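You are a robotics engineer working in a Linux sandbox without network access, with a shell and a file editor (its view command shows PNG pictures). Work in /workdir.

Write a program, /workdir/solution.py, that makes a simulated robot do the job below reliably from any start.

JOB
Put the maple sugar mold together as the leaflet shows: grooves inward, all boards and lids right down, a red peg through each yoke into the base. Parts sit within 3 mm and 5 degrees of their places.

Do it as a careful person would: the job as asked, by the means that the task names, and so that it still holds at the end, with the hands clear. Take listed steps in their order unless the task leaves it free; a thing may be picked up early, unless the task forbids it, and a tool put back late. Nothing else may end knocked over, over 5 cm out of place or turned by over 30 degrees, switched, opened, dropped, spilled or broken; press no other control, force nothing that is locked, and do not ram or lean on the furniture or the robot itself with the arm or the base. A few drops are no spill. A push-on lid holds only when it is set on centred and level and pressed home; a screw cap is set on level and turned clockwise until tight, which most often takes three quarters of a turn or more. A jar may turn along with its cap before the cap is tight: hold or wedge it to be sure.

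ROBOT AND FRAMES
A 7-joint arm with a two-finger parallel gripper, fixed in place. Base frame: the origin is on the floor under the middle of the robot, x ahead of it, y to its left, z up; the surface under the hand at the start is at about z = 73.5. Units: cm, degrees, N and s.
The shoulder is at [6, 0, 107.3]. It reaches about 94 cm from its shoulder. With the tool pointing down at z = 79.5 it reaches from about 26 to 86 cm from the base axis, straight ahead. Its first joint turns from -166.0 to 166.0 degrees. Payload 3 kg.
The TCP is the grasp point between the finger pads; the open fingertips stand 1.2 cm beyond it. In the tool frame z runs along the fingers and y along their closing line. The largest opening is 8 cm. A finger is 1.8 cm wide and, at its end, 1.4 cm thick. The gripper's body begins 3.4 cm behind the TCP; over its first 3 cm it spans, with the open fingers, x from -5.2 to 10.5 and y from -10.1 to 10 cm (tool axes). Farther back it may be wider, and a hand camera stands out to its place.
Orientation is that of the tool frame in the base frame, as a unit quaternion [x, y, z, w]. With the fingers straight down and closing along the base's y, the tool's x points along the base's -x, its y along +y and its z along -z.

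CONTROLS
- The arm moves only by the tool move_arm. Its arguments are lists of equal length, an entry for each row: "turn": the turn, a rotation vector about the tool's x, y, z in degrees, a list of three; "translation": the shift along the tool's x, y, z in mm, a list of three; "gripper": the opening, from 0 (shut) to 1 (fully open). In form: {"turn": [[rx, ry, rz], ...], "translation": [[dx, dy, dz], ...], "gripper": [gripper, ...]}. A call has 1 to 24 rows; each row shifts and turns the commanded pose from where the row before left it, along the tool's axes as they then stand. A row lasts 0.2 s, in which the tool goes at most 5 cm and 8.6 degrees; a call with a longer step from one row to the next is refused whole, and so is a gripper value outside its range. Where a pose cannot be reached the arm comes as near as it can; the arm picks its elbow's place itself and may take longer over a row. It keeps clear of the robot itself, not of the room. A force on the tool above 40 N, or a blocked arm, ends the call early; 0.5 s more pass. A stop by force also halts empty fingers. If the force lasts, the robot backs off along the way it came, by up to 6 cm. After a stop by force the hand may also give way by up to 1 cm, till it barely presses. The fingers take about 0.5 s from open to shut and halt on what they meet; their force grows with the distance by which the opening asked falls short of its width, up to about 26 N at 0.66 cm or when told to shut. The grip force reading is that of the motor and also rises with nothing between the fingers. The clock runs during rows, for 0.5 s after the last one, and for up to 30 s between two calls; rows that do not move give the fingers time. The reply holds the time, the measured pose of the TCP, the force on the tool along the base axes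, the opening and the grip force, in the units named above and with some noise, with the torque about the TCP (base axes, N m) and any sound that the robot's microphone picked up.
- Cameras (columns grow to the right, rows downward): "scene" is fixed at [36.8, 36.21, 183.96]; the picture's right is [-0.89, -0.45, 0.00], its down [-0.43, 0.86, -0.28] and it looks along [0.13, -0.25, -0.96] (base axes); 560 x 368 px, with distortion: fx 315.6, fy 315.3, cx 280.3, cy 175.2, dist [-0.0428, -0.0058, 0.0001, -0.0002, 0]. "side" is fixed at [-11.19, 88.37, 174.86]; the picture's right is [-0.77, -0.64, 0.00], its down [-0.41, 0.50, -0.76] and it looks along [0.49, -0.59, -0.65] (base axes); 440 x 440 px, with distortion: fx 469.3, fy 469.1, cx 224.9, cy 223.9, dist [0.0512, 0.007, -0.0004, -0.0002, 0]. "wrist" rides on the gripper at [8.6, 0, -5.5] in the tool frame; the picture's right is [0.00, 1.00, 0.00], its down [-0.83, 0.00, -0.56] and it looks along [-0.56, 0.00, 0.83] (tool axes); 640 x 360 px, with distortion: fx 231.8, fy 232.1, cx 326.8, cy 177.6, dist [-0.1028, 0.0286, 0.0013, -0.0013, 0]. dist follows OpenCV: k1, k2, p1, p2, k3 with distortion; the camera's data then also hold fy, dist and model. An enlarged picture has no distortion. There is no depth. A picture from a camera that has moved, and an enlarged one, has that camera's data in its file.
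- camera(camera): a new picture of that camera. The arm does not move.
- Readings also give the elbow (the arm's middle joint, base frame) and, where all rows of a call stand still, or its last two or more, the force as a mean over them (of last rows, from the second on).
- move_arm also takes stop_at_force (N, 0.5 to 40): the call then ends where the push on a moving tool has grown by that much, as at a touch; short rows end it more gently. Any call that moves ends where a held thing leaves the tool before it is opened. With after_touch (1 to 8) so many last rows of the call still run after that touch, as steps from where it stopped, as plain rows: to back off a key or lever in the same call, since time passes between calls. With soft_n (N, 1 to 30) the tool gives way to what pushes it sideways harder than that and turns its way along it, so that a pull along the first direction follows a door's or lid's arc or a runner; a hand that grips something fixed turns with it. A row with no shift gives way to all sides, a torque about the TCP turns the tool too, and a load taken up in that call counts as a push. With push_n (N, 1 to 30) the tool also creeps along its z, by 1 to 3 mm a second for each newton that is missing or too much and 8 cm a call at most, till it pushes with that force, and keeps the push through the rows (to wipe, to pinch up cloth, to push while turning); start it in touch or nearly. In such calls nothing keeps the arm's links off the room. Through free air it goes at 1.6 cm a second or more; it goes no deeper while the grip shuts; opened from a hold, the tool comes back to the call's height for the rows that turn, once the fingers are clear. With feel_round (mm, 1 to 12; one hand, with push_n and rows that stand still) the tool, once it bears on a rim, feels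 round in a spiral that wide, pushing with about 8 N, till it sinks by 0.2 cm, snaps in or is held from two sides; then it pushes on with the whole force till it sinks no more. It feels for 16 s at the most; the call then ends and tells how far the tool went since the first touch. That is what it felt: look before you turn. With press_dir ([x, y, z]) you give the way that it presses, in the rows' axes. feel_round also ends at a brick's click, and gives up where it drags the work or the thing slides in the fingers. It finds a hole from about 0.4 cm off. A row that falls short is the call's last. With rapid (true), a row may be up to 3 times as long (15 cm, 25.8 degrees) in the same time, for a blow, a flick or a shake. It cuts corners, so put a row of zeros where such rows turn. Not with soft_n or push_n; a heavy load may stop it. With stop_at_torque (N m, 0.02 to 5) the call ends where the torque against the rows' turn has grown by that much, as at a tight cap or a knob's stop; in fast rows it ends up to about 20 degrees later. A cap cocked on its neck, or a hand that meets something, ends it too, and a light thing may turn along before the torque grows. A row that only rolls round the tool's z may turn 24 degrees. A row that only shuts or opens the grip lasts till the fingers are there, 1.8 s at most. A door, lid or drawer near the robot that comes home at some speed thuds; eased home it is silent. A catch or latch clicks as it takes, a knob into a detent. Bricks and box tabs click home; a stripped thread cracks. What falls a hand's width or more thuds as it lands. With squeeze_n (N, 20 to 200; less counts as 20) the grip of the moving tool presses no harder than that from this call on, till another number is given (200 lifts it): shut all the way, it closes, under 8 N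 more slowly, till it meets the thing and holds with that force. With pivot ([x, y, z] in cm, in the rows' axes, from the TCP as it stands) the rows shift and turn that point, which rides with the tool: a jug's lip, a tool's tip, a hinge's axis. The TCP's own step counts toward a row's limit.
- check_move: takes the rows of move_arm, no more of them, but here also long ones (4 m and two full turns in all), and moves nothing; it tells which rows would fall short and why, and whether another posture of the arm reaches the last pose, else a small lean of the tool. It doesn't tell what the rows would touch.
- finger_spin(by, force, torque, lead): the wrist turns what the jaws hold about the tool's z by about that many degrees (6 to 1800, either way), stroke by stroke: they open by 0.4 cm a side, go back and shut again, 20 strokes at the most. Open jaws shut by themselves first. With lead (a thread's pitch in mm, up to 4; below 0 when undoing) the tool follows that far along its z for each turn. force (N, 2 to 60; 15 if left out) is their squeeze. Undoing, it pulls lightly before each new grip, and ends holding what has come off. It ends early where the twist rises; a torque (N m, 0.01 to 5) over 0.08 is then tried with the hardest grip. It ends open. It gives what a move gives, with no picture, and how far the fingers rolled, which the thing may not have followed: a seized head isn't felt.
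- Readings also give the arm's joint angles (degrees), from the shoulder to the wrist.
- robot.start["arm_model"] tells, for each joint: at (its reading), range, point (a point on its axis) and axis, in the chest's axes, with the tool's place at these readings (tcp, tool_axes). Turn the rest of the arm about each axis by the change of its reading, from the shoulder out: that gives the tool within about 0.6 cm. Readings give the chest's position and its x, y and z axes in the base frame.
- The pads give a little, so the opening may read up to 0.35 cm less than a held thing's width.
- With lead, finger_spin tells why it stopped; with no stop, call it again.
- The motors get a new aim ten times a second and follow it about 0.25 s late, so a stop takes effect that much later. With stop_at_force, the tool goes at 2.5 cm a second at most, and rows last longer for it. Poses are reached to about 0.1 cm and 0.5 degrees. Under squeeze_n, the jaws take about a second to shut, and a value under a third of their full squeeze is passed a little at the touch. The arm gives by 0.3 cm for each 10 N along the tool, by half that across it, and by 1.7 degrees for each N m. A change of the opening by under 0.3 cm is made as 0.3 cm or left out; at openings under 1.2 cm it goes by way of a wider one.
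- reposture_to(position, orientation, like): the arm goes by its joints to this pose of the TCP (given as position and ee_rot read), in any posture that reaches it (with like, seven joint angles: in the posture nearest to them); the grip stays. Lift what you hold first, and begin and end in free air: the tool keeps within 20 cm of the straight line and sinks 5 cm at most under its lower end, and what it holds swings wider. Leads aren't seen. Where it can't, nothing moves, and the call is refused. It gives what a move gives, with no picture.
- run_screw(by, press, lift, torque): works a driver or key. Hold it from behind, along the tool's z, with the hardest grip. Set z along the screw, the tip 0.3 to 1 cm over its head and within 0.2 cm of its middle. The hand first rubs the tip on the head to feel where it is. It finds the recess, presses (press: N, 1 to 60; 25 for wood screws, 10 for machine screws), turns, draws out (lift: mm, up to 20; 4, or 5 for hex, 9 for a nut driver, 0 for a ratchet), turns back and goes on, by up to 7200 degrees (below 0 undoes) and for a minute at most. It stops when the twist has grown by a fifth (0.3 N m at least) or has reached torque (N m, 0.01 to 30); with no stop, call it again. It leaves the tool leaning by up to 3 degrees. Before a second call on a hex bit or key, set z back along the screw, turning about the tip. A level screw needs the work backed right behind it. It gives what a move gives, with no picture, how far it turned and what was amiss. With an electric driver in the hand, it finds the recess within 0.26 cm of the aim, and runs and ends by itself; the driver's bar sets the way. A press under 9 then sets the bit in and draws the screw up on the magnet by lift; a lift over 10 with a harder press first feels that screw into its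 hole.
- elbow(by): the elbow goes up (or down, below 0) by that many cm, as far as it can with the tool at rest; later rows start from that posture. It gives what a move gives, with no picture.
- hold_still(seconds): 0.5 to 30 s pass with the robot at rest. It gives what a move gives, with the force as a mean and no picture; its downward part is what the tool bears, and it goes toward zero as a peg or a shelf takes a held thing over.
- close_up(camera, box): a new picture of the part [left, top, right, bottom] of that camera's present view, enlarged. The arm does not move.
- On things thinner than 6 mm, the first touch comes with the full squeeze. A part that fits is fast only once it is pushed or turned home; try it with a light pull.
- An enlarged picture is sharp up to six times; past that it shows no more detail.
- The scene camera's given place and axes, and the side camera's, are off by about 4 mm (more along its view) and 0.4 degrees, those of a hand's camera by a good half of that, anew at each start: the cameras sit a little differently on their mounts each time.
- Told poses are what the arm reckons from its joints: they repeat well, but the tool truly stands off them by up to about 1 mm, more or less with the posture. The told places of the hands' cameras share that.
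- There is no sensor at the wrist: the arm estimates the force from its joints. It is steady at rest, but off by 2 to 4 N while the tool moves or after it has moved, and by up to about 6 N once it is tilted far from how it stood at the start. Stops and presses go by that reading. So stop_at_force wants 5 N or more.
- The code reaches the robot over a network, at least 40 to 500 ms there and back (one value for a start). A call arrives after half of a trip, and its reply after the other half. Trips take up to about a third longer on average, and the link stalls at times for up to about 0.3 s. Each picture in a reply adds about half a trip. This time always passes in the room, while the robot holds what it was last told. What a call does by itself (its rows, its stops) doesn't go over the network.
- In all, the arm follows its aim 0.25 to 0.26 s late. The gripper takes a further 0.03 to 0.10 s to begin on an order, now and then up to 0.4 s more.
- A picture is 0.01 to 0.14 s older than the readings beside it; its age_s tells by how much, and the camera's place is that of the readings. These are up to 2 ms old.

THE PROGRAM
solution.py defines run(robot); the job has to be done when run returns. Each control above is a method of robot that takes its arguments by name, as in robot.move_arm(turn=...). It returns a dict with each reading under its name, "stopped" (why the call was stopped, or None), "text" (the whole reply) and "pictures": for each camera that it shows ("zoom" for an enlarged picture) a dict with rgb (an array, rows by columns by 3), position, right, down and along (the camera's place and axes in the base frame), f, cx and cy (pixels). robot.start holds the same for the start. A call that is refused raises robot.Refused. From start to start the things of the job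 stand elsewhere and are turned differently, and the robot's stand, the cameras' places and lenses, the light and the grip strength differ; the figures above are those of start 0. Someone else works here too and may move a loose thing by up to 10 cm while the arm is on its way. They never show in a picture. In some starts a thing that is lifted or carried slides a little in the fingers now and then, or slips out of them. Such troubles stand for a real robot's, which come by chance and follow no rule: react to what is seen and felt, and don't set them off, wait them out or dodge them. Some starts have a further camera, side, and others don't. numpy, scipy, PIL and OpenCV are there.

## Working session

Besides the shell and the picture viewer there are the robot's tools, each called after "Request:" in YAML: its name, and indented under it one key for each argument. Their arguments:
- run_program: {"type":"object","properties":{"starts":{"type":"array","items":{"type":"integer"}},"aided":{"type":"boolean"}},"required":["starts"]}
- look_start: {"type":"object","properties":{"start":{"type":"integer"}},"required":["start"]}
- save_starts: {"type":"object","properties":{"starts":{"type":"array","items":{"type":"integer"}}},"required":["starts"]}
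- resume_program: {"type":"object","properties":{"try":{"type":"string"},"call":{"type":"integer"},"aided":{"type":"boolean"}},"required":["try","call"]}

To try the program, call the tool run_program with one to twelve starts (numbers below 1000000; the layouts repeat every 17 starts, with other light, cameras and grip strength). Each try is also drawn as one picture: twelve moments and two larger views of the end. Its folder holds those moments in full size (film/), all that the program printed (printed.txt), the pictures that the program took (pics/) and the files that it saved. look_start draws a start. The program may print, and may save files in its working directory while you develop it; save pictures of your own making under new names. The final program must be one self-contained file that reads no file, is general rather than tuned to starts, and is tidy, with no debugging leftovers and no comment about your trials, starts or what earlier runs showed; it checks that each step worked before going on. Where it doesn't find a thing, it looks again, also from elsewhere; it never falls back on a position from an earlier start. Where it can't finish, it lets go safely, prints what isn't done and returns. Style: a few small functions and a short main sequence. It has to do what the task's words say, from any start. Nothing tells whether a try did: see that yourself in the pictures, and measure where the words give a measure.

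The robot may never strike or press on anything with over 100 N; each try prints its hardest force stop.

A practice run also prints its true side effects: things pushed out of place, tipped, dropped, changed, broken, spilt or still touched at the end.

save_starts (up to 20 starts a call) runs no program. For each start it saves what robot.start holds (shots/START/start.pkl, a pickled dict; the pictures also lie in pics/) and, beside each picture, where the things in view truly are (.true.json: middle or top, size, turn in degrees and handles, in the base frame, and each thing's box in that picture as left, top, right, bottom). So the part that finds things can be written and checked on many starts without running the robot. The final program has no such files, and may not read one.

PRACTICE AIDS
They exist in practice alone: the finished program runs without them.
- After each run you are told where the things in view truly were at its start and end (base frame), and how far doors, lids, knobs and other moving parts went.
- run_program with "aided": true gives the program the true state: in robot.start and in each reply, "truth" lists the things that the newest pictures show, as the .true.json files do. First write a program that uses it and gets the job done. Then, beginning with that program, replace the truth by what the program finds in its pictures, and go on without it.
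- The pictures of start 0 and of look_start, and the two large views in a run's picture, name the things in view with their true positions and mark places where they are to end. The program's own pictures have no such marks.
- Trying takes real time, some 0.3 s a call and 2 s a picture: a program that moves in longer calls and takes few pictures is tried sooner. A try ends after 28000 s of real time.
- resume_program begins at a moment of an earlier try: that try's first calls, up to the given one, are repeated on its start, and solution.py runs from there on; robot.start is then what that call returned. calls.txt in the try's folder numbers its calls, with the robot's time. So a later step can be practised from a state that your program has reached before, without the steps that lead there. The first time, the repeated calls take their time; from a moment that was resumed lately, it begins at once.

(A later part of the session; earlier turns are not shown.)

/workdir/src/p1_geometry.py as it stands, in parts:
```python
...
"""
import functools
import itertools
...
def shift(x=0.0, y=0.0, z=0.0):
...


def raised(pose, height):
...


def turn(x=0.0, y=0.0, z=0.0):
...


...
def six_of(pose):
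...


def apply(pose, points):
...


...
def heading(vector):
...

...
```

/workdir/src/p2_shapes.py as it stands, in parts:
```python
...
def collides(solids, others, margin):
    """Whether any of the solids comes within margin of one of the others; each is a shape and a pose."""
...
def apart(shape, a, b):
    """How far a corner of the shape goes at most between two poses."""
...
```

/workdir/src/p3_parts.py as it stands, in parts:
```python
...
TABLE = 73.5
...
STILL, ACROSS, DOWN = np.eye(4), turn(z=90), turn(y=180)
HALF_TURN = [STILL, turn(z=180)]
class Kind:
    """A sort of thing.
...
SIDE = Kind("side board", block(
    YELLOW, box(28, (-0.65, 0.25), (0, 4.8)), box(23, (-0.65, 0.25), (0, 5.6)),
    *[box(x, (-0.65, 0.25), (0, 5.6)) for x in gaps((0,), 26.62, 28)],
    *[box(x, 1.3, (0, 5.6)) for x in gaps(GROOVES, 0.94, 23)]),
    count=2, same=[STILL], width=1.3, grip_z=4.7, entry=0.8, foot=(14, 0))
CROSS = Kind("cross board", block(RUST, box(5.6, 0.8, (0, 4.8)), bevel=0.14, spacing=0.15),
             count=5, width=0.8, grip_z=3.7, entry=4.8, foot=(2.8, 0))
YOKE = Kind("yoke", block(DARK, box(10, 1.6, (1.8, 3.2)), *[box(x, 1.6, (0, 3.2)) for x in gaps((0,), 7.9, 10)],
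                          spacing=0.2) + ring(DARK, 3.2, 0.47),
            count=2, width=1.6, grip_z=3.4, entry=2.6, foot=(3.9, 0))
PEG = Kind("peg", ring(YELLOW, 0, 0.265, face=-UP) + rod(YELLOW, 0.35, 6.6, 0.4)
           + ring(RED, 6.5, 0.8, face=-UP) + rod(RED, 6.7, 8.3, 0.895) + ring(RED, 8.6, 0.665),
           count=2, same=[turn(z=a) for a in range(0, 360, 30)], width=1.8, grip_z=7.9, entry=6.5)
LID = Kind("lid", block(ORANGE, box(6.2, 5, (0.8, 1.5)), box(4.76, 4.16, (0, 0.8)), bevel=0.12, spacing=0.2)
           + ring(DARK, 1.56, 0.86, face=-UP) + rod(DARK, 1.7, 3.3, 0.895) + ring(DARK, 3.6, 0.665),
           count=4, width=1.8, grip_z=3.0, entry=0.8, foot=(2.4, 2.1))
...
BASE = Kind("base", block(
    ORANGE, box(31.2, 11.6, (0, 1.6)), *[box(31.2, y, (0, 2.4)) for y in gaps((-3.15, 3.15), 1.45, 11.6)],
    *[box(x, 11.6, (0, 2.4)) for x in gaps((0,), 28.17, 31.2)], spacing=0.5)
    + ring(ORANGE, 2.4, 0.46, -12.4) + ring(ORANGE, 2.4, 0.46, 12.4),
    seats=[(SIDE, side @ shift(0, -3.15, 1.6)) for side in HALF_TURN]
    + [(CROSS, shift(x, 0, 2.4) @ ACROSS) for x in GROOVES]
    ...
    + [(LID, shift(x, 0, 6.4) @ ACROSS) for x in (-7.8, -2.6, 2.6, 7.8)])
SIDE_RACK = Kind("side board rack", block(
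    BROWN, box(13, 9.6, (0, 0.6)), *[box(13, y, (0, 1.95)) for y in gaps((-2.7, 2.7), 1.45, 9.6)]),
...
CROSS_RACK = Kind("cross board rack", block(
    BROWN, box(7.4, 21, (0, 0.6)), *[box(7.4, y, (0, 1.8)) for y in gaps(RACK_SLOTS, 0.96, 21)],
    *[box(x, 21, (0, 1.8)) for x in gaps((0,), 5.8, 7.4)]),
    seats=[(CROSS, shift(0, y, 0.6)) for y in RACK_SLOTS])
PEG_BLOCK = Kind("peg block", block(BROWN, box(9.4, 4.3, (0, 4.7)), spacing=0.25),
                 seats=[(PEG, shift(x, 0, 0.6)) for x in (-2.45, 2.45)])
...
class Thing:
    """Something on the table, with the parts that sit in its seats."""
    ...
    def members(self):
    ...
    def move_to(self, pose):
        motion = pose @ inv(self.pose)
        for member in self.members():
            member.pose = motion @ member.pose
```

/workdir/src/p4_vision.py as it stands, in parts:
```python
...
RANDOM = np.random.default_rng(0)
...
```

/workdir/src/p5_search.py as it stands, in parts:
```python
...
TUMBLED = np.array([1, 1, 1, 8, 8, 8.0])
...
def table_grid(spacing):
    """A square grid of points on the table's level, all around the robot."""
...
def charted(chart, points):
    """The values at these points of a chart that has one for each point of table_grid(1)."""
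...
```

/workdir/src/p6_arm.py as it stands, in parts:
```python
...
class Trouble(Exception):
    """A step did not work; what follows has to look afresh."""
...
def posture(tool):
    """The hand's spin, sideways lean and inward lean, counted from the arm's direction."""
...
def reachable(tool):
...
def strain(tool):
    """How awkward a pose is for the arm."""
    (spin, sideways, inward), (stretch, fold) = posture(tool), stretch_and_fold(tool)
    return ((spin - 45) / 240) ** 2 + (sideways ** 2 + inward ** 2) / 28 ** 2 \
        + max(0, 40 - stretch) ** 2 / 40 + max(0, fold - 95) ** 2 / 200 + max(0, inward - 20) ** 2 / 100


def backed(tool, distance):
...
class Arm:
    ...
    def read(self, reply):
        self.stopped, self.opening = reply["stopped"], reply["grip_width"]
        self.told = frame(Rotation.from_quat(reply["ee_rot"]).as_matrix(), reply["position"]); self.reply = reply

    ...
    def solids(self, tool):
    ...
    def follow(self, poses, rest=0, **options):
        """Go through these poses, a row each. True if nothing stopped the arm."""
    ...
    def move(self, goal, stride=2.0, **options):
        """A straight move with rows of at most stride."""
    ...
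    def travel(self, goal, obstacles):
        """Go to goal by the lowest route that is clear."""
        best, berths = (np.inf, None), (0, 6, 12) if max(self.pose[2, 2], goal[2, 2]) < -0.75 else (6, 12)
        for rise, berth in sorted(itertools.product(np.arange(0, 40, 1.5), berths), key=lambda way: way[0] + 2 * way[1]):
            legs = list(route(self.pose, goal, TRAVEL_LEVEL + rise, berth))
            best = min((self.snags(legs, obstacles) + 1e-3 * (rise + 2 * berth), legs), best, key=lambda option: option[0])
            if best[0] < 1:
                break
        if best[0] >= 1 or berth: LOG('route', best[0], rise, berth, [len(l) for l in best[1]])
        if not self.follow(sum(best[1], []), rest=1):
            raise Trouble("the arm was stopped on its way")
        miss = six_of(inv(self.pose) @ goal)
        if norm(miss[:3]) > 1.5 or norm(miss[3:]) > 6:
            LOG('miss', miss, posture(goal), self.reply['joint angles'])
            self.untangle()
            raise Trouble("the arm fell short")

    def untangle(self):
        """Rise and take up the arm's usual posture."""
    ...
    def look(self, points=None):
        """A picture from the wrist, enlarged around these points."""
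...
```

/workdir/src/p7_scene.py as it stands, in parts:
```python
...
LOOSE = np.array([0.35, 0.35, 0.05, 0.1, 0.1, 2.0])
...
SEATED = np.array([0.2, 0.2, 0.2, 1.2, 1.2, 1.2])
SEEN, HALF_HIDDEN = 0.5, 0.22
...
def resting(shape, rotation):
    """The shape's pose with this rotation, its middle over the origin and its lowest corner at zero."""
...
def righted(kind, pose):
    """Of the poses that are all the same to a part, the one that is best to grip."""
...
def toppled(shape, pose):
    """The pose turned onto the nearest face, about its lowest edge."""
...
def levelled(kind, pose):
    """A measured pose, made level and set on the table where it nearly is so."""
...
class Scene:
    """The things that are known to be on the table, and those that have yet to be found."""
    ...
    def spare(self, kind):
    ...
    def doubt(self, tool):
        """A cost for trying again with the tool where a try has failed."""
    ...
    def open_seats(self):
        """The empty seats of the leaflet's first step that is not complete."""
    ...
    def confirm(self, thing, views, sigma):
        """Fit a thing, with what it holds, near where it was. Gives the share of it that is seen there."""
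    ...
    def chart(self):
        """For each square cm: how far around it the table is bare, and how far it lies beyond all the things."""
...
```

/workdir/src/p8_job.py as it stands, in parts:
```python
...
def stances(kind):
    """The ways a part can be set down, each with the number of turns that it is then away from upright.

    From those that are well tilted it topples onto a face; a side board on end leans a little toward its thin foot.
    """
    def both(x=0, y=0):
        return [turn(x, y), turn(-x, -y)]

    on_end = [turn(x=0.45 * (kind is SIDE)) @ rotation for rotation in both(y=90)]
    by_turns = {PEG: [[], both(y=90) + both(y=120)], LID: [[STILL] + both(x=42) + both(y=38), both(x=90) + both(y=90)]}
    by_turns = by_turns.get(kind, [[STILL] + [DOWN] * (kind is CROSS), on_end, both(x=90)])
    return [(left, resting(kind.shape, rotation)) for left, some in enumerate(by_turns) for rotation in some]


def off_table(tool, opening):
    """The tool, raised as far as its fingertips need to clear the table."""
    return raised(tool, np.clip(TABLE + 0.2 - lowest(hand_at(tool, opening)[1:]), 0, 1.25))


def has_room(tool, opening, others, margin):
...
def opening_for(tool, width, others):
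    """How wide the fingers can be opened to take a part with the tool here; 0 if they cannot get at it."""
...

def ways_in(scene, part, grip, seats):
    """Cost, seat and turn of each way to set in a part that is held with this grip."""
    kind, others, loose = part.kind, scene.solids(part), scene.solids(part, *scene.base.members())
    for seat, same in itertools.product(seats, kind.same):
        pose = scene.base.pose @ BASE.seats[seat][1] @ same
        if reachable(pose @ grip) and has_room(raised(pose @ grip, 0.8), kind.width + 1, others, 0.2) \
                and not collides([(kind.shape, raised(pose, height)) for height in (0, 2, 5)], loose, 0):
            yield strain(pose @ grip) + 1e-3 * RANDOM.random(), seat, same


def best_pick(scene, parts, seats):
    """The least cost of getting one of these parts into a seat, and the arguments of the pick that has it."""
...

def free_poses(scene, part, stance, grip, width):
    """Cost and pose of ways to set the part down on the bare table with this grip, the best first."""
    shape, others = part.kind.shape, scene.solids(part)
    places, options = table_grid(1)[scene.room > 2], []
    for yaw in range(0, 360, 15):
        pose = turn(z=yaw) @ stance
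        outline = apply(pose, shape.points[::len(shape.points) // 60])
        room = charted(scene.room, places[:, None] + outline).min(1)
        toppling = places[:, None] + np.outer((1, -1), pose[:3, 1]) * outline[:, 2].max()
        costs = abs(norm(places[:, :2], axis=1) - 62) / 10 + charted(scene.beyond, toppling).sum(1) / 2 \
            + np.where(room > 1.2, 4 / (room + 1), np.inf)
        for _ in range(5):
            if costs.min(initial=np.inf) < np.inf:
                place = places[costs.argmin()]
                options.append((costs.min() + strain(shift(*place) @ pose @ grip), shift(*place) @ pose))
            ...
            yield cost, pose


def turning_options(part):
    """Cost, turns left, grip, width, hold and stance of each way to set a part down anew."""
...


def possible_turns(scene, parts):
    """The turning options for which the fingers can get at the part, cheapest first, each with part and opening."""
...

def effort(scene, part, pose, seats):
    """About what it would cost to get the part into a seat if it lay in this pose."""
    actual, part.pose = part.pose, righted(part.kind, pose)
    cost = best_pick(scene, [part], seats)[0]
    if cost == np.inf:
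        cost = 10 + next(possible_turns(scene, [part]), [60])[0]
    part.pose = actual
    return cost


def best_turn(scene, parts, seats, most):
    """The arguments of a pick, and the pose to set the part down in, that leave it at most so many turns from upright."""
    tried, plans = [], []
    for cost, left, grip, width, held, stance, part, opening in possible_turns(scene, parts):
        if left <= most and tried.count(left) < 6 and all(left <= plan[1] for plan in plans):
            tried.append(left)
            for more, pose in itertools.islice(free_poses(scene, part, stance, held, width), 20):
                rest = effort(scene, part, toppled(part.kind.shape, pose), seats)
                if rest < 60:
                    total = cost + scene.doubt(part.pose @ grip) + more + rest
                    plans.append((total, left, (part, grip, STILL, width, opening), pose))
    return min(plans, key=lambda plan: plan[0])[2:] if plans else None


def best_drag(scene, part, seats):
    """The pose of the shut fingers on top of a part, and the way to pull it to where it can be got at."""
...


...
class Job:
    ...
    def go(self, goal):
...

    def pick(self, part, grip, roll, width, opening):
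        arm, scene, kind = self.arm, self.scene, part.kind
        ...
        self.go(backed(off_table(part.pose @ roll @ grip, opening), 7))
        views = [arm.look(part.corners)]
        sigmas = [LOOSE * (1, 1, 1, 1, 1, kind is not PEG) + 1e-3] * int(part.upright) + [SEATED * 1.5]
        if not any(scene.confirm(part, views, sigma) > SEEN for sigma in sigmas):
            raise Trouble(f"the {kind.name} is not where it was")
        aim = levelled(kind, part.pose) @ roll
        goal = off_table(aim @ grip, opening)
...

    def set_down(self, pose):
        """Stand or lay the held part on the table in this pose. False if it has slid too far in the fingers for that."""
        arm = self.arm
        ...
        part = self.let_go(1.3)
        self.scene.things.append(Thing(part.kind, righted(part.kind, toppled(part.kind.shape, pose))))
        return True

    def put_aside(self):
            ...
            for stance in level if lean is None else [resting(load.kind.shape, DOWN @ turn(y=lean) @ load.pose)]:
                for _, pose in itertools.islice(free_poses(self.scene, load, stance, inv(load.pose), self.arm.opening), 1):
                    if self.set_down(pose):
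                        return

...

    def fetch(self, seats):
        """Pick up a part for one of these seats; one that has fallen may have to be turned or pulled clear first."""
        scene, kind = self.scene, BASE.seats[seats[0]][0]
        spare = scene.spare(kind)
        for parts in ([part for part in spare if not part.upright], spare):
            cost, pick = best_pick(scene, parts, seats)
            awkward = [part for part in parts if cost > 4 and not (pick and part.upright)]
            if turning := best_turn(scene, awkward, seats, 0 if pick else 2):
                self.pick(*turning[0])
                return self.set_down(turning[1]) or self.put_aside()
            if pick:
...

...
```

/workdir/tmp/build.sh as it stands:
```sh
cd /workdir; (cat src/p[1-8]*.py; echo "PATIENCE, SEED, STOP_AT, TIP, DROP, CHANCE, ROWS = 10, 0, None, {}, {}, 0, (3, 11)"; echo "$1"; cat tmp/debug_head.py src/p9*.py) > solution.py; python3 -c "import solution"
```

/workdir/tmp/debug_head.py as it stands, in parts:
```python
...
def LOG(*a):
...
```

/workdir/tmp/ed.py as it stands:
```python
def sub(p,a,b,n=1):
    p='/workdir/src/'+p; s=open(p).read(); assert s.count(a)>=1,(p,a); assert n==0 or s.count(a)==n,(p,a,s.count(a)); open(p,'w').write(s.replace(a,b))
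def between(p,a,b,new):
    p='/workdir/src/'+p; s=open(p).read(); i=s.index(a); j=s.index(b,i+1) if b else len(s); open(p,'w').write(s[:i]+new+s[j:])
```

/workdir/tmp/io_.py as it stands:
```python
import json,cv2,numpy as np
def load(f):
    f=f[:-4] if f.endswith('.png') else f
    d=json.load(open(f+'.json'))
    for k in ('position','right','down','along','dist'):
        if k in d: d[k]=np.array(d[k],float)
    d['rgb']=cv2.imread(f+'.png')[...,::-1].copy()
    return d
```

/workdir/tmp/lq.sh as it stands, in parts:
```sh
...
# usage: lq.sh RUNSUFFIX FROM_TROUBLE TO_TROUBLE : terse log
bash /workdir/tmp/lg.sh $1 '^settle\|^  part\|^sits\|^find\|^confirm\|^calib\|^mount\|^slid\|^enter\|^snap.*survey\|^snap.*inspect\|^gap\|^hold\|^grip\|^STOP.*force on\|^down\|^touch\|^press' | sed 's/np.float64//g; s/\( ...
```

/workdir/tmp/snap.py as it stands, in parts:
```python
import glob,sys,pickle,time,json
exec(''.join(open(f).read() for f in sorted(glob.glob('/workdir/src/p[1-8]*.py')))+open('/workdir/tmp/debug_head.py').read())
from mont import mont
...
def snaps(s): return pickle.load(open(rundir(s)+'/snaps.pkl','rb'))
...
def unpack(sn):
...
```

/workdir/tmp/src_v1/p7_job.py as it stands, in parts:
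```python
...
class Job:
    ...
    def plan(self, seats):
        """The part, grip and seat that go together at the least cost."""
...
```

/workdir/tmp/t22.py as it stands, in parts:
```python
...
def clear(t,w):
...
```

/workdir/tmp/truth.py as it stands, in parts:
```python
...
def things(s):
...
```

View /workdir/runs/019_start10/film.png

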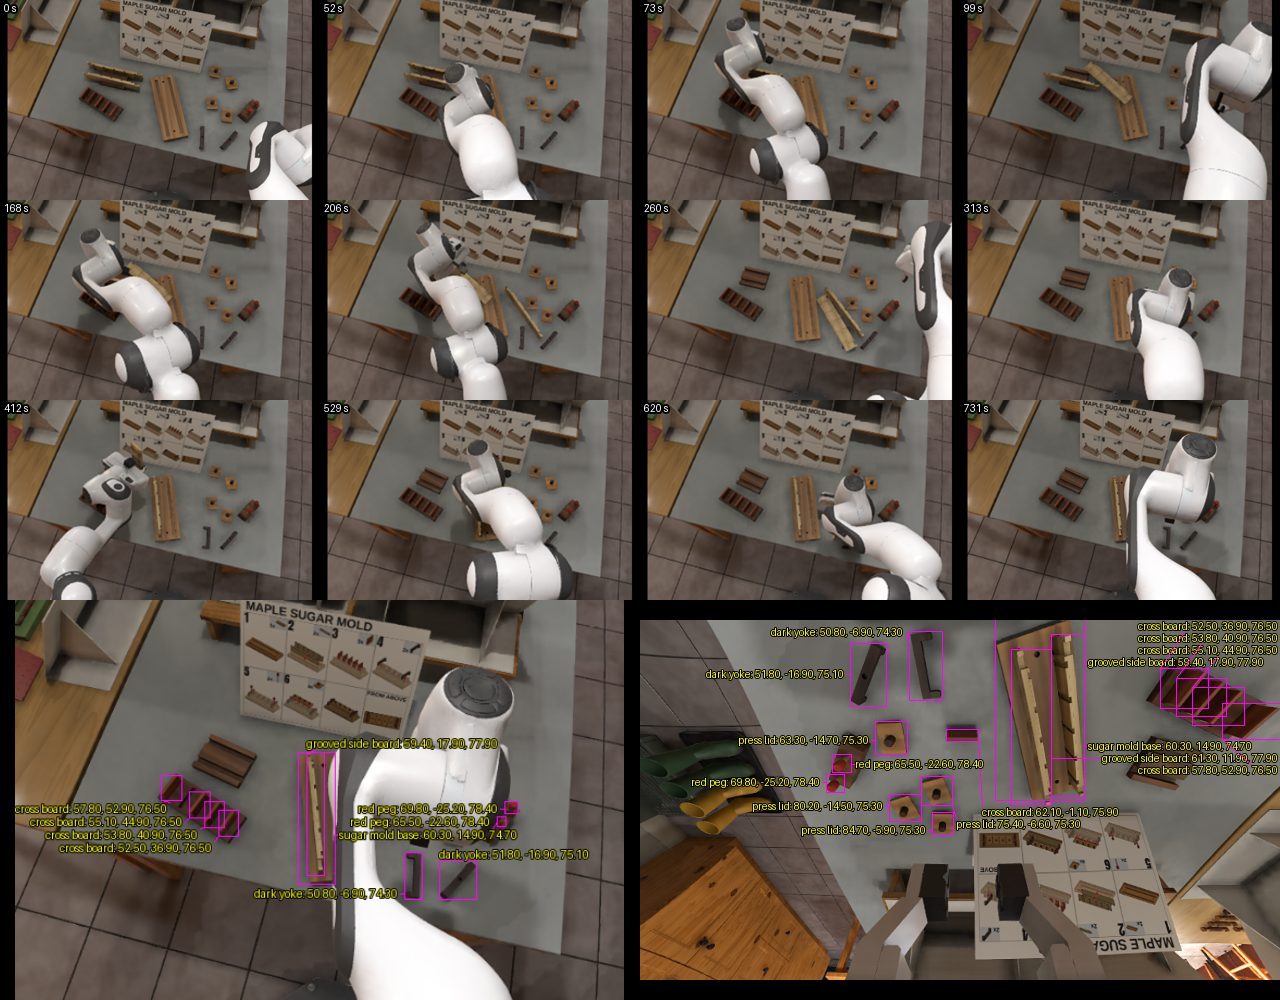

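```bash
cd /workdir; cp -r src tmp/src_019; cd tmp; cat > e1.py <<'EOF'
from ed import *
J='p8_job.py'
between(J,'    From those that are well tilted','def off_table','''    From those that are well tilted it topples onto a face.
    """
    def both(x=0, y=0):
        return [turn(x, y), turn(-x, -y)]

    by_turns = {SIDE: [[STILL], both(x=90), both(x=90)],
                CROSS: [[STILL, DOWN], both(y=90), both(x=90)],
                YOKE: [[STILL], both(y=90), both(x=90)],
                PEG: [[], both(y=90) + both(y=120)],
                LID: [[STILL] + both(x=42) + both(y=38), both(x=90) + both(y=90)]}
    return [(left, resting(kind.shape, rotation)) for left, some in enumerate(by_turns[kind]) for rotation in some]


''')
between(J,'def free_poses','def turning_options','''def free_spots(scene, part, stance, grip, width):
    """Ways to set the part down on the bare table with this grip, the best first: cost, pose, and pose at rest."""
    shape, others = part.kind.shape, scene.solids(part)
    places, options = table_grid(1)[scene.room > 2], []
    for yaw in range(0, 360, 15):
        pose = turn(z=yaw) @ stance
        room = charted(scene.room, places[:, None] + apply(pose, shape.points[::len(shape.points) // 60])).min(1)
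        costs = abs(norm(places[:, :2], axis=1) - 60) / 10 + np.where(room > 1.2, 4 / (room + 1), np.inf)
        for _ in range(5):
            if costs.min(initial=np.inf) < np.inf:
                place = places[costs.argmin()]
                options.append((costs.min() + strain(shift(*place) @ pose @ grip), shift(*place) @ pose))
                costs[norm(places - place, axis=1) < 7] = np.inf
    for cost, pose in sorted(options, key=lambda option: option[0]):
        if opening_for(pose @ grip, width, others) and not collides([(shape, pose)], others, 1.5):
            yield cost, pose, toppled(shape, pose)


def propped(slope):
    """In the frame of a rim: a side board that has its foot on the table and leans on that rim."""
    return turn(x=slope - 90) @ shift(0, -0.65, -RIM_HEIGHT / np.sin(np.radians(slope)))


def propping_spots(scene, part, grip, width):
    """Like free_spots, for leaning a flat side board on a rim of the base."""
    others, loose, options = scene.solids(part), scene.solids(part, *scene.base.members()), []
    for (rim, reach), x, facing in itertools.product(RIMS, range(-9, 10, 3), HALF_TURN):
        rim = scene.base.pose @ rim @ shift(x)
        rest = rim @ propped(36) @ facing
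        if abs(x) < reach - 2 and not collides([(SIDE.shape, rest)], loose, 0.7):
            for slope in (25, 17, 9):
                pose = rim @ turn(x=slope - 36) @ inv(rim) @ rest
                if opening_for(pose @ grip, width, others):
                    options.append((abs(x) / 4 + 8 / reach + 10 / slope + strain(pose @ grip), pose, rest))
                    break
    return sorted(options, key=lambda option: option[0])


def best_push(scene, part, seats):
    """For a side board that leans on a rim: the cost of pushing it upright, the fingers' path, and its pose then."""
    others, pushes = scene.solids(part), []
    for (rim, reach), facing in itertools.product(RIMS * (part.kind is SIDE), HALF_TURN):
        seen = inv(scene.base.pose @ rim) @ part.pose
        rim, slope = scene.base.pose @ rim @ shift(seen[0, 3]), heading(seen[1:, 2])
        if abs(seen[0, 3]) < reach and 24 < slope < 85 and apart(SIDE.shape, part.pose, rim @ propped(slope) @ facing) < 1.2:
            for spin, first in itertools.product((90, -90), (24, 12, 0)):
                tips = [shift(0, -gap, -RIM_HEIGHT) @ turn(x=lean) for gap, lean in np.linspace((6.2, first), (1.1, 24), 18)]
                path = [off_table(rim @ tip @ shift(0, -0.95, 1.15) @ turn(z=spin) @ DOWN, 0) for tip in tips]
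                if all(reachable(tool) and has_room(tool, 0, others, 0.2) for tool in path[::-4] + path[:1]):
                    pushes.append((strain(path[0]) + strain(path[-1]), path, rim @ propped(90) @ facing))
    if pushes:
        cost, path, upright = min(pushes, key=lambda push: push[0])
        with moved(part, upright):
            cost += best_pick(scene, [part], seats)[0]
        return (cost, path, upright) if cost < np.inf else None


''')
between(J,'def effort','def best_drag','''def effort(scene, part, pose, seats):
    """About what it would cost to get the part into a seat if it lay in this pose."""
    with moved(part, righted(part.kind, pose)):
        if push := best_push(scene, part, seats):
            return push[0]
        cost = best_pick(scene, [part], seats)[0]
        return cost if cost < np.inf else 10 + next(possible_turns(scene, [part]), [60])[0]


def best_turn(scene, parts, seats, most):
    """The arguments of a pick and of a set-down that leave a part at most so many turns from upright."""
    tried, plans = [], []
    for cost, left, grip, width, held, stance, part, opening in possible_turns(scene, parts):
        if left <= most and tried.count(left) < 6 and all(left <= plan[1] for plan in plans):
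            tried.append(left)
            spots = propping_spots(scene, part, held, width) if part.kind is SIDE and left == 1 \\
                else free_spots(scene, part, stance, held, width)
            for more, pose, rest in itertools.islice(spots, 20):
                if (later := effort(scene, part, rest, seats)) < 60:
                    total = cost + scene.doubt(part.pose @ grip) + more + later
                    plans.append((total, left, (part, grip, STILL, width, opening), (pose, rest)))
    return min(plans, key=lambda plan: plan[0])[2:] if plans else None


''')
sub(J,'''    def set_down(self, pose):
        """Stand or lay the held part on the table in this pose. False if it has slid too far in the fingers for that."""''','''    def set_down(self, pose, rest):
        """Let go of the held part in this pose, from which it comes to rest. False if it has slid too far for that."""''')
sub(J,'righted(part.kind, toppled(part.kind.shape, pose))))\n        return True','righted(part.kind, rest)))\n        return True')
sub(J,'''                for _, pose in itertools.islice(free_poses(self.scene, load, stance, inv(load.pose), self.arm.opening), 1):
                    if self.set_down(pose):
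                        return''','''                spot = next(free_spots(self.scene, load, stance, inv(load.pose), self.arm.opening), None)
                if spot and self.set_down(*spot[1:]):
                    return''')
sub(J,'self.set_down(turning[1])','self.set_down(*turning[1])')
sub(J,'''    def pick(self, part, grip, roll, width, opening):''','''    def locate(self, part):
        """Find a part near where it was, from where the hand is."""
        views = [self.arm.look(part.corners)]
        sigmas = [LOOSE * (1, 1, 1, 1, 1, part.kind is not PEG) + 1e-3] * int(part.upright) + [SEATED * 1.5, TUMBLED / 2]
        if not any(self.scene.confirm(part, views, sigma) > SEEN for sigma in sigmas):
            raise Trouble(f"the {part.kind.name} is not where it was")

    def pick(self, part, grip, roll, width, opening):''')
between(J,'''        views = [arm.look(part.corners)]
        sigmas = [LOOSE * (1, 1, 1, 1, 1, kind is not PEG)''','        aim = levelled(kind','        self.locate(part)\n')
sub(J,'''    def fetch(self, seats):''','''    def push(self, part, path, upright):
        """With the shut fingers, push the foot of a leaning side board up to the base."""
        arm = self.arm
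        LOG('=== push', six_of(part.pose), np.array(posture(path[0])), np.array(posture(path[-1])))
        arm.gripper = 0.0
        self.go(raised(path[0], 8))
        self.locate(part)
        if part.pose[2, 2] < 0.35:
            raise Trouble("the side board has slid off the base")
        arm.move(raised(path[0], 3))
        if arm.move(path[0], 0.5, stop_at_force=8):
            arm.follow(path[1:], stop_at_force=10)
            LOG('pushed', six_of(inv(path[-1]) @ arm.pose), arm.reply['wrist_force'])
        arm.follow(path[-1:-6:-1][not arm.stopped:] if not arm.stopped else [])
        arm.move(backed(arm.pose, 6), 1)
        part.pose = upright

    def fetch(self, seats):''')
sub(J,'''        spare = scene.spare(kind)
        for parts''','''        spare = scene.spare(kind)
        for part in spare:
            if push := best_push(scene, part, seats):
                return self.push(part, *push[1:])
        for parts''')
sub('p3_parts.py','''SIDE_RACK = Kind(''','''RIM_HEIGHT = 2.4
# The base's top edges: a frame in the middle of each, with y pointing inward, and its half length.
RIMS = [(turn(z=angle) @ shift(0, -across, RIM_HEIGHT), along)
        for angle, across, along in ((0, 5.8, 15.6), (90, 15.6, 5.8), (180, 5.8, 15.6), (270, 15.6, 5.8))]
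SIDE_RACK = Kind(''')
sub('p3_parts.py','''            member.pose = motion @ member.pose
''','''            member.pose = motion @ member.pose


@contextlib.contextmanager
def moved(part, pose):
    """Suppose for a while that the part had this pose."""
    actual, part.pose = part.pose, pose
    yield
    part.pose = actual
''')
sub('p1_geometry.py','import functools','import contextlib\nimport functools')
sub('p6_arm.py',' + max(0, inward - 20) ** 2 / 100',' + min(0, fold) ** 2 / 300')
sub('p6_arm.py','''        self.stopped, self.opening = reply["stopped"], reply["grip_width"]''','''        self.stopped, self.opening, self.joints = reply["stopped"], reply["grip_width"], reply["joint angles"]''')
sub('p6_arm.py','''        """Go to goal by the lowest route that is clear."""
''','''        """Go to goal by the lowest route that is clear."""
        if abs(self.joints[2]) > 75 and not self.load:
            LOG('untangle', self.joints)
            self.untangle()
''')
sub('debug_head.py'.replace('debug_head.py','../tmp/debug_head.py'),'free_poses','free_spots')
EOF
python3 e1.py && cat > t31.py <<'EOF'
from snap import *
from truth import things
NAMES = {'sugar mold base': (BASE, 0), 'grooved side board': (SIDE, 0), 'cross board': (CROSS, 90), 'dark yoke': (YOKE, 90), 'red peg': (PEG, 0), 'press lid': (LID, 90)}
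def scene_of(s):
    sc=Scene(); L={}
    for t in sum(things(s).values(),[]):
        k,a=NAMES[t['name']]; L.setdefault(k,[]).append(shift(*t['centre'][:2], t['foot_top_z'][0]) @ turn(z=t['yaw'] + a))
    sc.base.pose=L[BASE][0]; sc.things=[sc.base]+[Thing(k,p) for k in (YOKE,LID) for p in L[k]]
    for k, r, z in ((SIDE, SIDE_RACK, 0), (CROSS, CROSS_RACK, 0), (PEG, PEG_BLOCK, 90)):
        sc.things.append(Thing(r, shift(*np.mean([p[:2, 3] for p in L[k]], 0), TABLE) @ turn(z=heading(L[k][0][:, 0]) + z), range(k.count)))
    return sc
if __name__=='__main__':
  for s in range(17):
    o=[]; t0=time.time()
    for seated in (None,0,1):
        sc=scene_of(s); rack=sc.things[-3]; part=rack.parts.pop(0)
        if seated is not None: rack.parts.pop(1); sc.base.parts[seated]=Thing(SIDE,sc.base.pose@BASE.seats[seated][1])
        part=Thing(SIDE,shift(0,0,500)); sc.things.append(part)
        n=[0]*4
        for half in HALF_TURN:
            grip=shift(0,0.7,2.8)@turn(x=90)@half
            for c,pose,rest in propping_spots(sc,part,grip,5.6):
                with moved(part,rest):
                    if best_push(sc,part,sc.open_seats()): n[int(np.argmin([abs(abs((inv(sc.base.pose@r)@rest)[1,3])-3.6)+9*(abs((inv(sc.base.pose@r)@rest)[0,0])<.9) for r,_ in RIMS]))]+=1
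        o.append(n)
    print(s,*o,round(time.time()-t0),flush=True)
EOF
python3 t31.py
```

```text
0 [14, 0, 10, 0] [0, 0, 10, 0] [14, 0, 0, 0] 3
1 [3, 0, 1, 0] [0, 0, 1, 0] [0, 0, 0, 0] 3
2 [10, 0, 7, 0] [0, 0, 7, 0] [10, 0, 0, 0] 2
3 [6, 0, 4, 0] [0, 0, 4, 0] [8, 0, 0, 0] 3
4 [5, 0, 10, 0] [0, 0, 10, 0] [5, 0, 0, 0] 3
5 [6, 0, 10, 0] [0, 0, 12, 0] [6, 0, 0, 0] 3
6 [7, 0, 0, 0] [0, 0, 4, 0] [7, 0, 0, 0] 2
7 [5, 0, 0, 0] [0, 0, 0, 0] [5, 0, 0, 0] 1
8 [6, 0, 7, 2] [0, 0, 0, 2] [0, 0, 0, 0] 9
9 [7, 0, 9, 0] [0, 0, 9, 4] [7, 0, 0, 4] 2
10 [7, 0, 6, 0] [0, 0, 0, 0] [13, 0, 0, 0] 6
11 [6, 0, 0, 3] [0, 0, 0, 2] [6, 0, 0, 2] 1
12 [2, 0, 9, 0] [0, 0, 10, 0] [2, 0, 0, 0] 2
13 [4, 0, 6, 0] [0, 0, 7, 0] [0, 0, 0, 0] 4
14 [7, 0, 8, 0] [0, 0, 8, 2] [7, 0, 0, 0] 2
15 [10, 0, 8, 0] [0, 0, 10, 0] [10, 0, 0, 0] 2
16 [6, 0, 8, 0] [0, 0, 14, 0] [6, 2, 0, 0] 3
```

```bash
cd /workdir/tmp; cat > e2.py <<'EOF'
from ed import *
J='p8_job.py'
sub(J,'''            for spin, first in itertools.product((90, -90), (24, 12, 0)):
                tips = [shift(0, -gap, -RIM_HEIGHT) @ turn(x=lean) for gap, lean in np.linspace((6.2, first), (1.1, 24), 18)]''',
'''            foot = (inv(rim) @ part.pose)[1, 3]
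            for spin, first in itertools.product((90, -90), (24, 12, 0)):
                tips = [shift(0, y, -RIM_HEIGHT) @ turn(x=lean) for y, lean in np.linspace((foot - 1.3, first), (-1.1, 24), 17)]''')
sub(J,'path[::-4] + path[:1]','path[::-4]')
between(J,'    def push(self','    def fetch','''    def push(self, part, path, seats):
        """With the shut fingers, push the foot of a leaning side board up to the base."""
        arm = self.arm
        LOG('=== push', six_of(part.pose), np.array(posture(path[0])), np.array(posture(path[-1])))
        arm.gripper = 0.0
        self.go(raised(path[0], 8))
        self.locate(part)
        if not (push := best_push(self.scene, part, seats)):
            raise Trouble("the side board does not lean on the base")
        _, path, part.pose = push
        arm.move(raised(path[0], 3))
        if arm.move(path[0], 0.5, stop_at_force=8):
            arm.follow(path[1:], stop_at_force=10)
            LOG('pushed', six_of(inv(path[-1]) @ arm.pose), arm.reply['wrist_force'])
        arm.move(backed(arm.pose, 6), 0.5)

''')
sub(J,'self.push(part, *push[1:])','self.push(part, push[1], seats)')
sub(J,'''            yield strain(pose @ grip) + 1e-3 * RANDOM.random(), seat, same''','''            yield strain(pose @ grip) + 1e-3 * RANDOM.random() + 0.03 * (kind is SIDE) * room_beside(scene, pose), seat, same''')
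sub(J,'''def ways_in(''','''def room_beside(scene, seat):
    """The room on the table behind a side board's seat; the roomier side is filled last, for righting a fallen board."""
    return charted(scene.room, apply(seat, [(x, -8, 0) for x in range(-9, 10, 3)])).clip(0, 5).mean()


def ways_in(''')
EOF
python3 e2.py; cat > t32.py <<'EOF'
from snap import *
for s in range(17):
    sc,V=unpack(snaps(f'_start{s}' if s!=6 else '019_start6')[1]); sc.chart()
    print(s,[round(room_beside(sc,sc.base.pose@BASE.seats[i][1]),1) for i in (0,1)],round(heading(sc.base.pose[:,0])))
EOF
sed -i 's/sc=scene_of(s); rack/sc=scene_of(s); sc.room=np.zeros((220,220)); rack/; s/print(s,\*o,/print(s,*o,round(heading(sc.base.pose[:,0])),/' t31.py
python3 t31.py > o1.txt; python3 t32.py | paste - o1.txt | sed 's/np.float64//g'
```

```text
0 [(4.7), (5.0)] 120	0 [14, 0, 10, 0] [0, 0, 10, 0] [14, 0, 0, 0] 119 2
1 [(5.0), (3.4)] 22	1 [3, 0, 1, 0] [0, 0, 1, 0] [0, 0, 0, 0] 22 2
2 [(5.0), (5.0)] -159	2 [10, 0, 7, 0] [0, 0, 7, 0] [10, 0, 0, 0] -159 2
3 [(5.0), (4.9)] -54	3 [6, 0, 4, 0] [0, 0, 4, 0] [8, 0, 0, 0] 126 2
4 [(5.0), (4.9)] 32	4 [5, 0, 10, 0] [0, 0, 10, 0] [5, 0, 0, 0] 32 2
5 [(3.3), (5.0)] 56	5 [6, 0, 10, 0] [0, 0, 12, 0] [6, 0, 0, 0] -124 3
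6 [(5.0), (4.7)] 16	6 [7, 0, 4, 0] [0, 0, 8, 0] [7, 0, 0, 0] 16 2
7 [(4.7), (3.6)] -91	7 [5, 0, 0, 0] [0, 0, 0, 0] [5, 0, 0, 0] -91 1
8 [(5.0), (5.0)] 89	8 [6, 0, 7, 4] [0, 0, 0, 4] [0, 0, 0, 2] 90 9
9 [(3.3), (5.0)] 98	9 [7, 0, 9, 0] [0, 0, 9, 4] [7, 0, 0, 4] -81 2
10 [(4.9), (4.7)] 25	10 [7, 0, 6, 0] [0, 0, 0, 0] [13, 0, 0, 0] -155 5
11 [(3.7), (4.7)] 36	11 [8, 0, 0, 3] [0, 0, 0, 2] [8, 0, 0, 2] -144 2
12 [(4.3), (5.0)] -94	12 [2, 0, 9, 0] [0, 0, 10, 0] [2, 0, 0, 0] -94 1
13 [(5.0), (4.5)] -156	13 [5, 0, 7, 0] [0, 0, 7, 0] [0, 0, 0, 0] 24 4
14 [(5.0), (3.0)] -84	14 [7, 0, 8, 0] [0, 0, 8, 2] [7, 0, 0, 0] -84 2
15 [(4.9), (5.0)] 8	15 [10, 0, 8, 0] [0, 0, 10, 0] [10, 0, 0, 0] 8 2
16 [(4.8), (4.8)] -155	16 [6, 0, 8, 0] [0, 0, 14, 0] [6, 2, 0, 0] 25 2
```

```bash
cd /workdir/tmp; cat > t33.py <<'EOF'
from t31 import *
for s,seated in ((1,1),(7,0),(8,0),(8,1),(10,0),(13,1),(11,0),(12,1)):
        sc=scene_of(s); sc.room=np.zeros((220,220)); rack=sc.things[-3]; rack.parts.clear()
        sc.base.parts[seated]=Thing(SIDE,sc.base.pose@BASE.seats[seated][1])
        part=Thing(SIDE,shift(0,0,500)); sc.things.append(part); others=sc.solids(part); loose=sc.solids(part,*sc.base.members())
        o=[]
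        for x in range(-12,13,3):
            rim=sc.base.pose@RIMS[2-2*seated][0]@shift(x); rest=rim@propped(36)
            free=not collides([(SIDE.shape,rest)],loose,.7)
            sl=[sl for sl in (25,17,13,9,5) if any(opening_for(rim@turn(x=sl-36)@inv(rim)@rest@shift(gx,-0.7,2.8)@turn(x=-90)@h,5.6,others) for h in HALF_TURN for gx in (0,))]
            with moved(part,rest): p=bool(best_push(sc,part,sc.open_seats()))
            with moved(part,rim@propped(90)): k=best_pick(sc,[part],sc.open_seats())[0]<9
            o.append('F'*free+''.join(map(lambda v:f'{v},',sl))+'P'*p+'K'*int(k) if free else '-')
        print(s,seated,*o)
EOF
python3 t33.py
```

```text
1 1 - - - - - F25,17,13,9,5,PK F25,17,13,9,5,PK F25,17,13,9,5,PK F25,17,13,9,5,PK
7 0 - - F9,5,K F9,5,K F9,5,K F5,K F5,K F5,K FK
8 0 - F17,13,9,5,PK F17,13,9,5,PK F25,17,13,9,5,PK F25,17,13,9,5,PK F25,17,13,9,5,PK F25,17,13,9,5,PK F25,17,13,9,5,PK F25,17,13,9,5,PK
8 1 - - F25,17,13,9,5,PK F25,17,13,9,5,PK F25,17,13,9,5,PK F25,17,13,9,5,PK F25,17,13,9,5,PK F25,17,13,9,5,PK F25,17,13,9,5,PK
10 0 - - - F25,17,13,9,5,PK F25,17,13,9,5,PK F25,17,13,9,5,PK F25,17,13,9,5,PK F25,17,13,9,5,PK F25,17,13,9,5,PK
13 1 - - - - F17,13,9,5,PK F25,17,13,9,5,PK F25,17,13,9,5,PK F25,17,13,9,5,PK F25,17,13,9,5,PK
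11 0 FK FK - - - - - - -
12 1 - - F17,13,9,5,PK - - - - - -
```

```bash
cd /workdir/tmp; cat > e3.py <<'EOF'
from ed import *
J='p8_job.py'
between(J,'''    if pushes:
        cost, path, upright''','def turning_options','''    return min(pushes, key=lambda push: push[0], default=None)


''')
sub(J,'def best_push(scene, part, seats)','def best_push(scene, part)')
sub(J,'''        if push := best_push(scene, part, seats):
            return push[0]
''','''        if push := best_push(scene, part):
            return push[0] + effort(scene, part, push[2], seats)
''')
sub(J,'best_push(self.scene, part, seats)','best_push(self.scene, part)')
sub(J,'best_push(scene, part, seats)','best_push(scene, part)')
sub(J,'def push(self, part, path, seats)','def push(self, part, path)')
sub(J,'self.push(part, push[1], seats)','self.push(part, push[1])')
sub(J,' + 0.03 * (kind is SIDE) * room_beside(scene, pose)','')
between(J,'def room_beside','def ways_in','')
sub(J,'for slope in (25, 17, 9):','for slope in (25, 17, 11, 5):')
sub(J,'10 / slope','(25 - slope) / 15')
sub(J,'range(-9, 10, 3), HALF_TURN)','range(-12, 13, 2), HALF_TURN)')
EOF
python3 e3.py; sed -i 's/best_push(sc,part,sc.open_seats())/best_push(sc,part)/' t31.py t33.py; python3 t31.py
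```

```text
0 [24, 0, 16, 0] [0, 0, 16, 0] [24, 0, 0, 0] 119 4
1 [6, 0, 6, 0] [0, 0, 6, 0] [6, 0, 0, 0] 22 2
2 [26, 0, 13, 0] [0, 0, 13, 0] [26, 0, 0, 0] -159 4
3 [10, 0, 4, 0] [0, 0, 4, 0] [16, 0, 0, 0] 126 3
4 [8, 0, 20, 0] [0, 0, 20, 0] [8, 0, 0, 0] 32 3
5 [8, 0, 14, 0] [0, 0, 18, 0] [8, 0, 0, 0] -124 3
6 [13, 0, 10, 0] [0, 0, 18, 0] [13, 0, 0, 0] 16 3
7 [6, 0, 0, 0] [0, 0, 0, 0] [6, 0, 0, 0] -91 1
8 [10, 0, 11, 4] [0, 0, 11, 4] [10, 0, 0, 2] 90 2
9 [12, 0, 14, 0] [0, 0, 14, 4] [12, 0, 0, 4] -81 3
10 [14, 0, 10, 0] [0, 0, 10, 0] [26, 0, 0, 0] -155 3
11 [18, 0, 0, 3] [0, 0, 0, 2] [18, 0, 0, 2] -144 2
12 [2, 0, 15, 0] [0, 0, 18, 0] [2, 0, 0, 0] -94 2
13 [9, 0, 13, 0] [0, 0, 13, 0] [9, 0, 0, 0] 24 2
14 [11, 0, 12, 0] [0, 0, 12, 2] [11, 0, 0, 0] -84 2
15 [14, 0, 14, 0] [0, 0, 20, 0] [14, 0, 0, 0] 8 3
16 [17, 0, 14, 0] [0, 0, 26, 0] [17, 2, 0, 0] 25 4
```

```bash
cd /workdir; bash tmp/build.sh "DROP={'side board':(1,)}; STOP_AT='cross board'; PATIENCE=6"
```

```text
(no output)
```

Request:
run_program:
  starts: [6,15]

```text
start 6: the program ran to its end; ended at 536 s after 219 calls; force stops 1, the hardest at 40 N; side effects: none; picture: runs/022_start6/film.png
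truly, at the start (base frame, cm): sugar mold base middle [62.1, 11.0, 74.7], turned 16.0 degrees; grooved side board middle [74.9, 43.9, 76.9], turned -95.0 degrees; grooved side board middle [69.5, 44.4, 76.9], turned 85.0 degrees; cross board middle [51.0, 42.1, 76.5], turned -94.0 degrees; cross board middle [50.7, 38.0, 76.5], turned -94.0 degrees; cross board middle [50.4, 33.8, 76.5], turned -94.0 degrees; cross board middle [50.2, 29.6, 76.5], turned -94.0 degrees; cross board middle [49.9, 25.4, 76.5], turned -94.0 degrees; dark yoke middle [49.2, -11.2, 75.1], turned 102.0 degrees; red peg middle [62.5, -33.2, 78.4], turned -72.0 degrees; dark yoke middle [53.2, -19.7, 75.1], turned -95.0 degrees; red peg middle [67.2, -31.6, 78.4], turned -72.0 degrees; press lid middle [63.1, -10.7, 75.3], turned -69.0 degrees; press lid middle [67.1, -22.6, 75.3], turned -97.0 degrees; press lid middle [81.9, -10.7, 75.3], turned -68.0 degrees; press lid middle [79.7, -20.9, 75.3], turned -114.0 degrees
truly, at the end (base frame, cm): sugar mold base middle [62.2, 10.7, 74.7], turned 16.0 degrees; grooved side board middle [74.8, 43.9, 76.9], turned -95.0 degrees; grooved side board middle [60.8, 15.4, 76.5], turned -164.0 degrees; cross board middle [50.9, 42.4, 76.5], turned -94.0 degrees; cross board middle [50.6, 38.2, 76.5], turned -94.0 degrees; cross board middle [50.4, 34.0, 76.5], turned -94.0 degrees; cross board middle [50.1, 29.8, 76.5], turned -94.0 degrees; cross board middle [49.8, 25.6, 76.5], turned -94.0 degrees; dark yoke middle [49.2, -11.2, 75.1], turned 102.0 degrees; red peg middle [62.5, -33.2, 78.4], turned -72.0 degrees; dark yoke middle [53.2, -19.7, 75.1], turned -95.0 degrees; red peg middle [67.2, -31.6, 78.4], turned -72.0 degrees; press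 lid middle [63.1, -10.7, 75.3], turned -69.0 degrees; press lid middle [67.1, -22.6, 75.3], turned -97.0 degrees; press lid middle [81.9, -10.7, 75.3], turned -68.0 degrees; press lid middle [79.7, -20.9, 75.3], turned -114.0 degrees
89 0 the side board fell out of the fingers
192 0 the side board is not where it was
281 0 the grip on the side board failed
354 0 the side board does not lean on the base
410 0 the grip on the side board failed
531 0 the side board is not where it was
done 0 536.3

start 15: the program ran to its end; ended at 543 s after 214 calls; force stops 0; side effects: none; picture: runs/022_start15/film.png
truly, at the start (base frame, cm): sugar mold base middle [56.9, 15.7, 74.7], turned 8.0 degrees; grooved side board middle [72.5, 45.9, 76.9], turned -91.0 degrees; grooved side board middle [67.1, 45.9, 76.9], turned 89.0 degrees; cross board middle [54.3, 47.0, 76.5], turned -125.0 degrees; cross board middle [51.9, 43.6, 76.5], turned -125.0 degrees; cross board middle [49.4, 40.1, 76.5], turned -125.0 degrees; cross board middle [47.0, 36.7, 76.5], turned -125.0 degrees; cross board middle [44.6, 33.3, 76.5], turned -125.0 degrees; dark yoke middle [45.2, -6.2, 75.1], turned 169.0 degrees; red peg middle [60.5, -30.1, 78.4], turned -103.0 degrees; dark yoke middle [43.5, -18.6, 75.1], turned -103.0 degrees; red peg middle [65.3, -31.3, 78.4], turned -103.0 degrees; press lid middle [57.2, -9.7, 75.3], turned -120.0 degrees; press lid middle [61.2, -21.9, 75.3], turned -78.0 degrees; press lid middle [70.6, 0.5, 75.3], turned -74.0 degrees; press lid middle [71.3, -17.2, 75.3], turned -110.0 degrees
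truly, at the end (base frame, cm): sugar mold base middle [56.9, 15.6, 74.7], turned 8.0 degrees; grooved side board middle [57.4, 12.4, 77.9], turned -172.0 degrees; grooved side board middle [56.5, 18.7, 77.9], turned 8.0 degrees; cross board middle [60.1, 1.0, 75.9], turned -180.0 degrees; cross board middle [51.9, 43.6, 76.5], turned -125.0 degrees; cross board middle [49.4, 40.1, 76.5], turned -125.0 degrees; cross board middle [47.0, 36.7, 76.5], turned -125.0 degrees; cross board middle [44.6, 33.3, 76.5], turned -125.0 degrees; dark yoke middle [45.2, -6.2, 75.1], turned 169.0 degrees; red peg middle [60.5, -30.1, 78.4], turned -103.0 degrees; dark yoke middle [43.5, -18.6, 75.1], turned -103.0 degrees; red peg middle [65.3, -31.3, 78.4], turned -103.0 degrees; press lid middle [57.2, -9.7, 75.3], turned -120.0 degrees; press lid middle [61.2, -21.9, 75.3], turned -78.0 degrees; press lid middle [70.6, 0.5, 75.3], turned -74.0 degrees; press lid middle [71.3, -17.2, 75.3], turned -110.0 degrees
101 0 the side board fell out of the fingers
306 1 no side board can be got at
done 2 543.2
```

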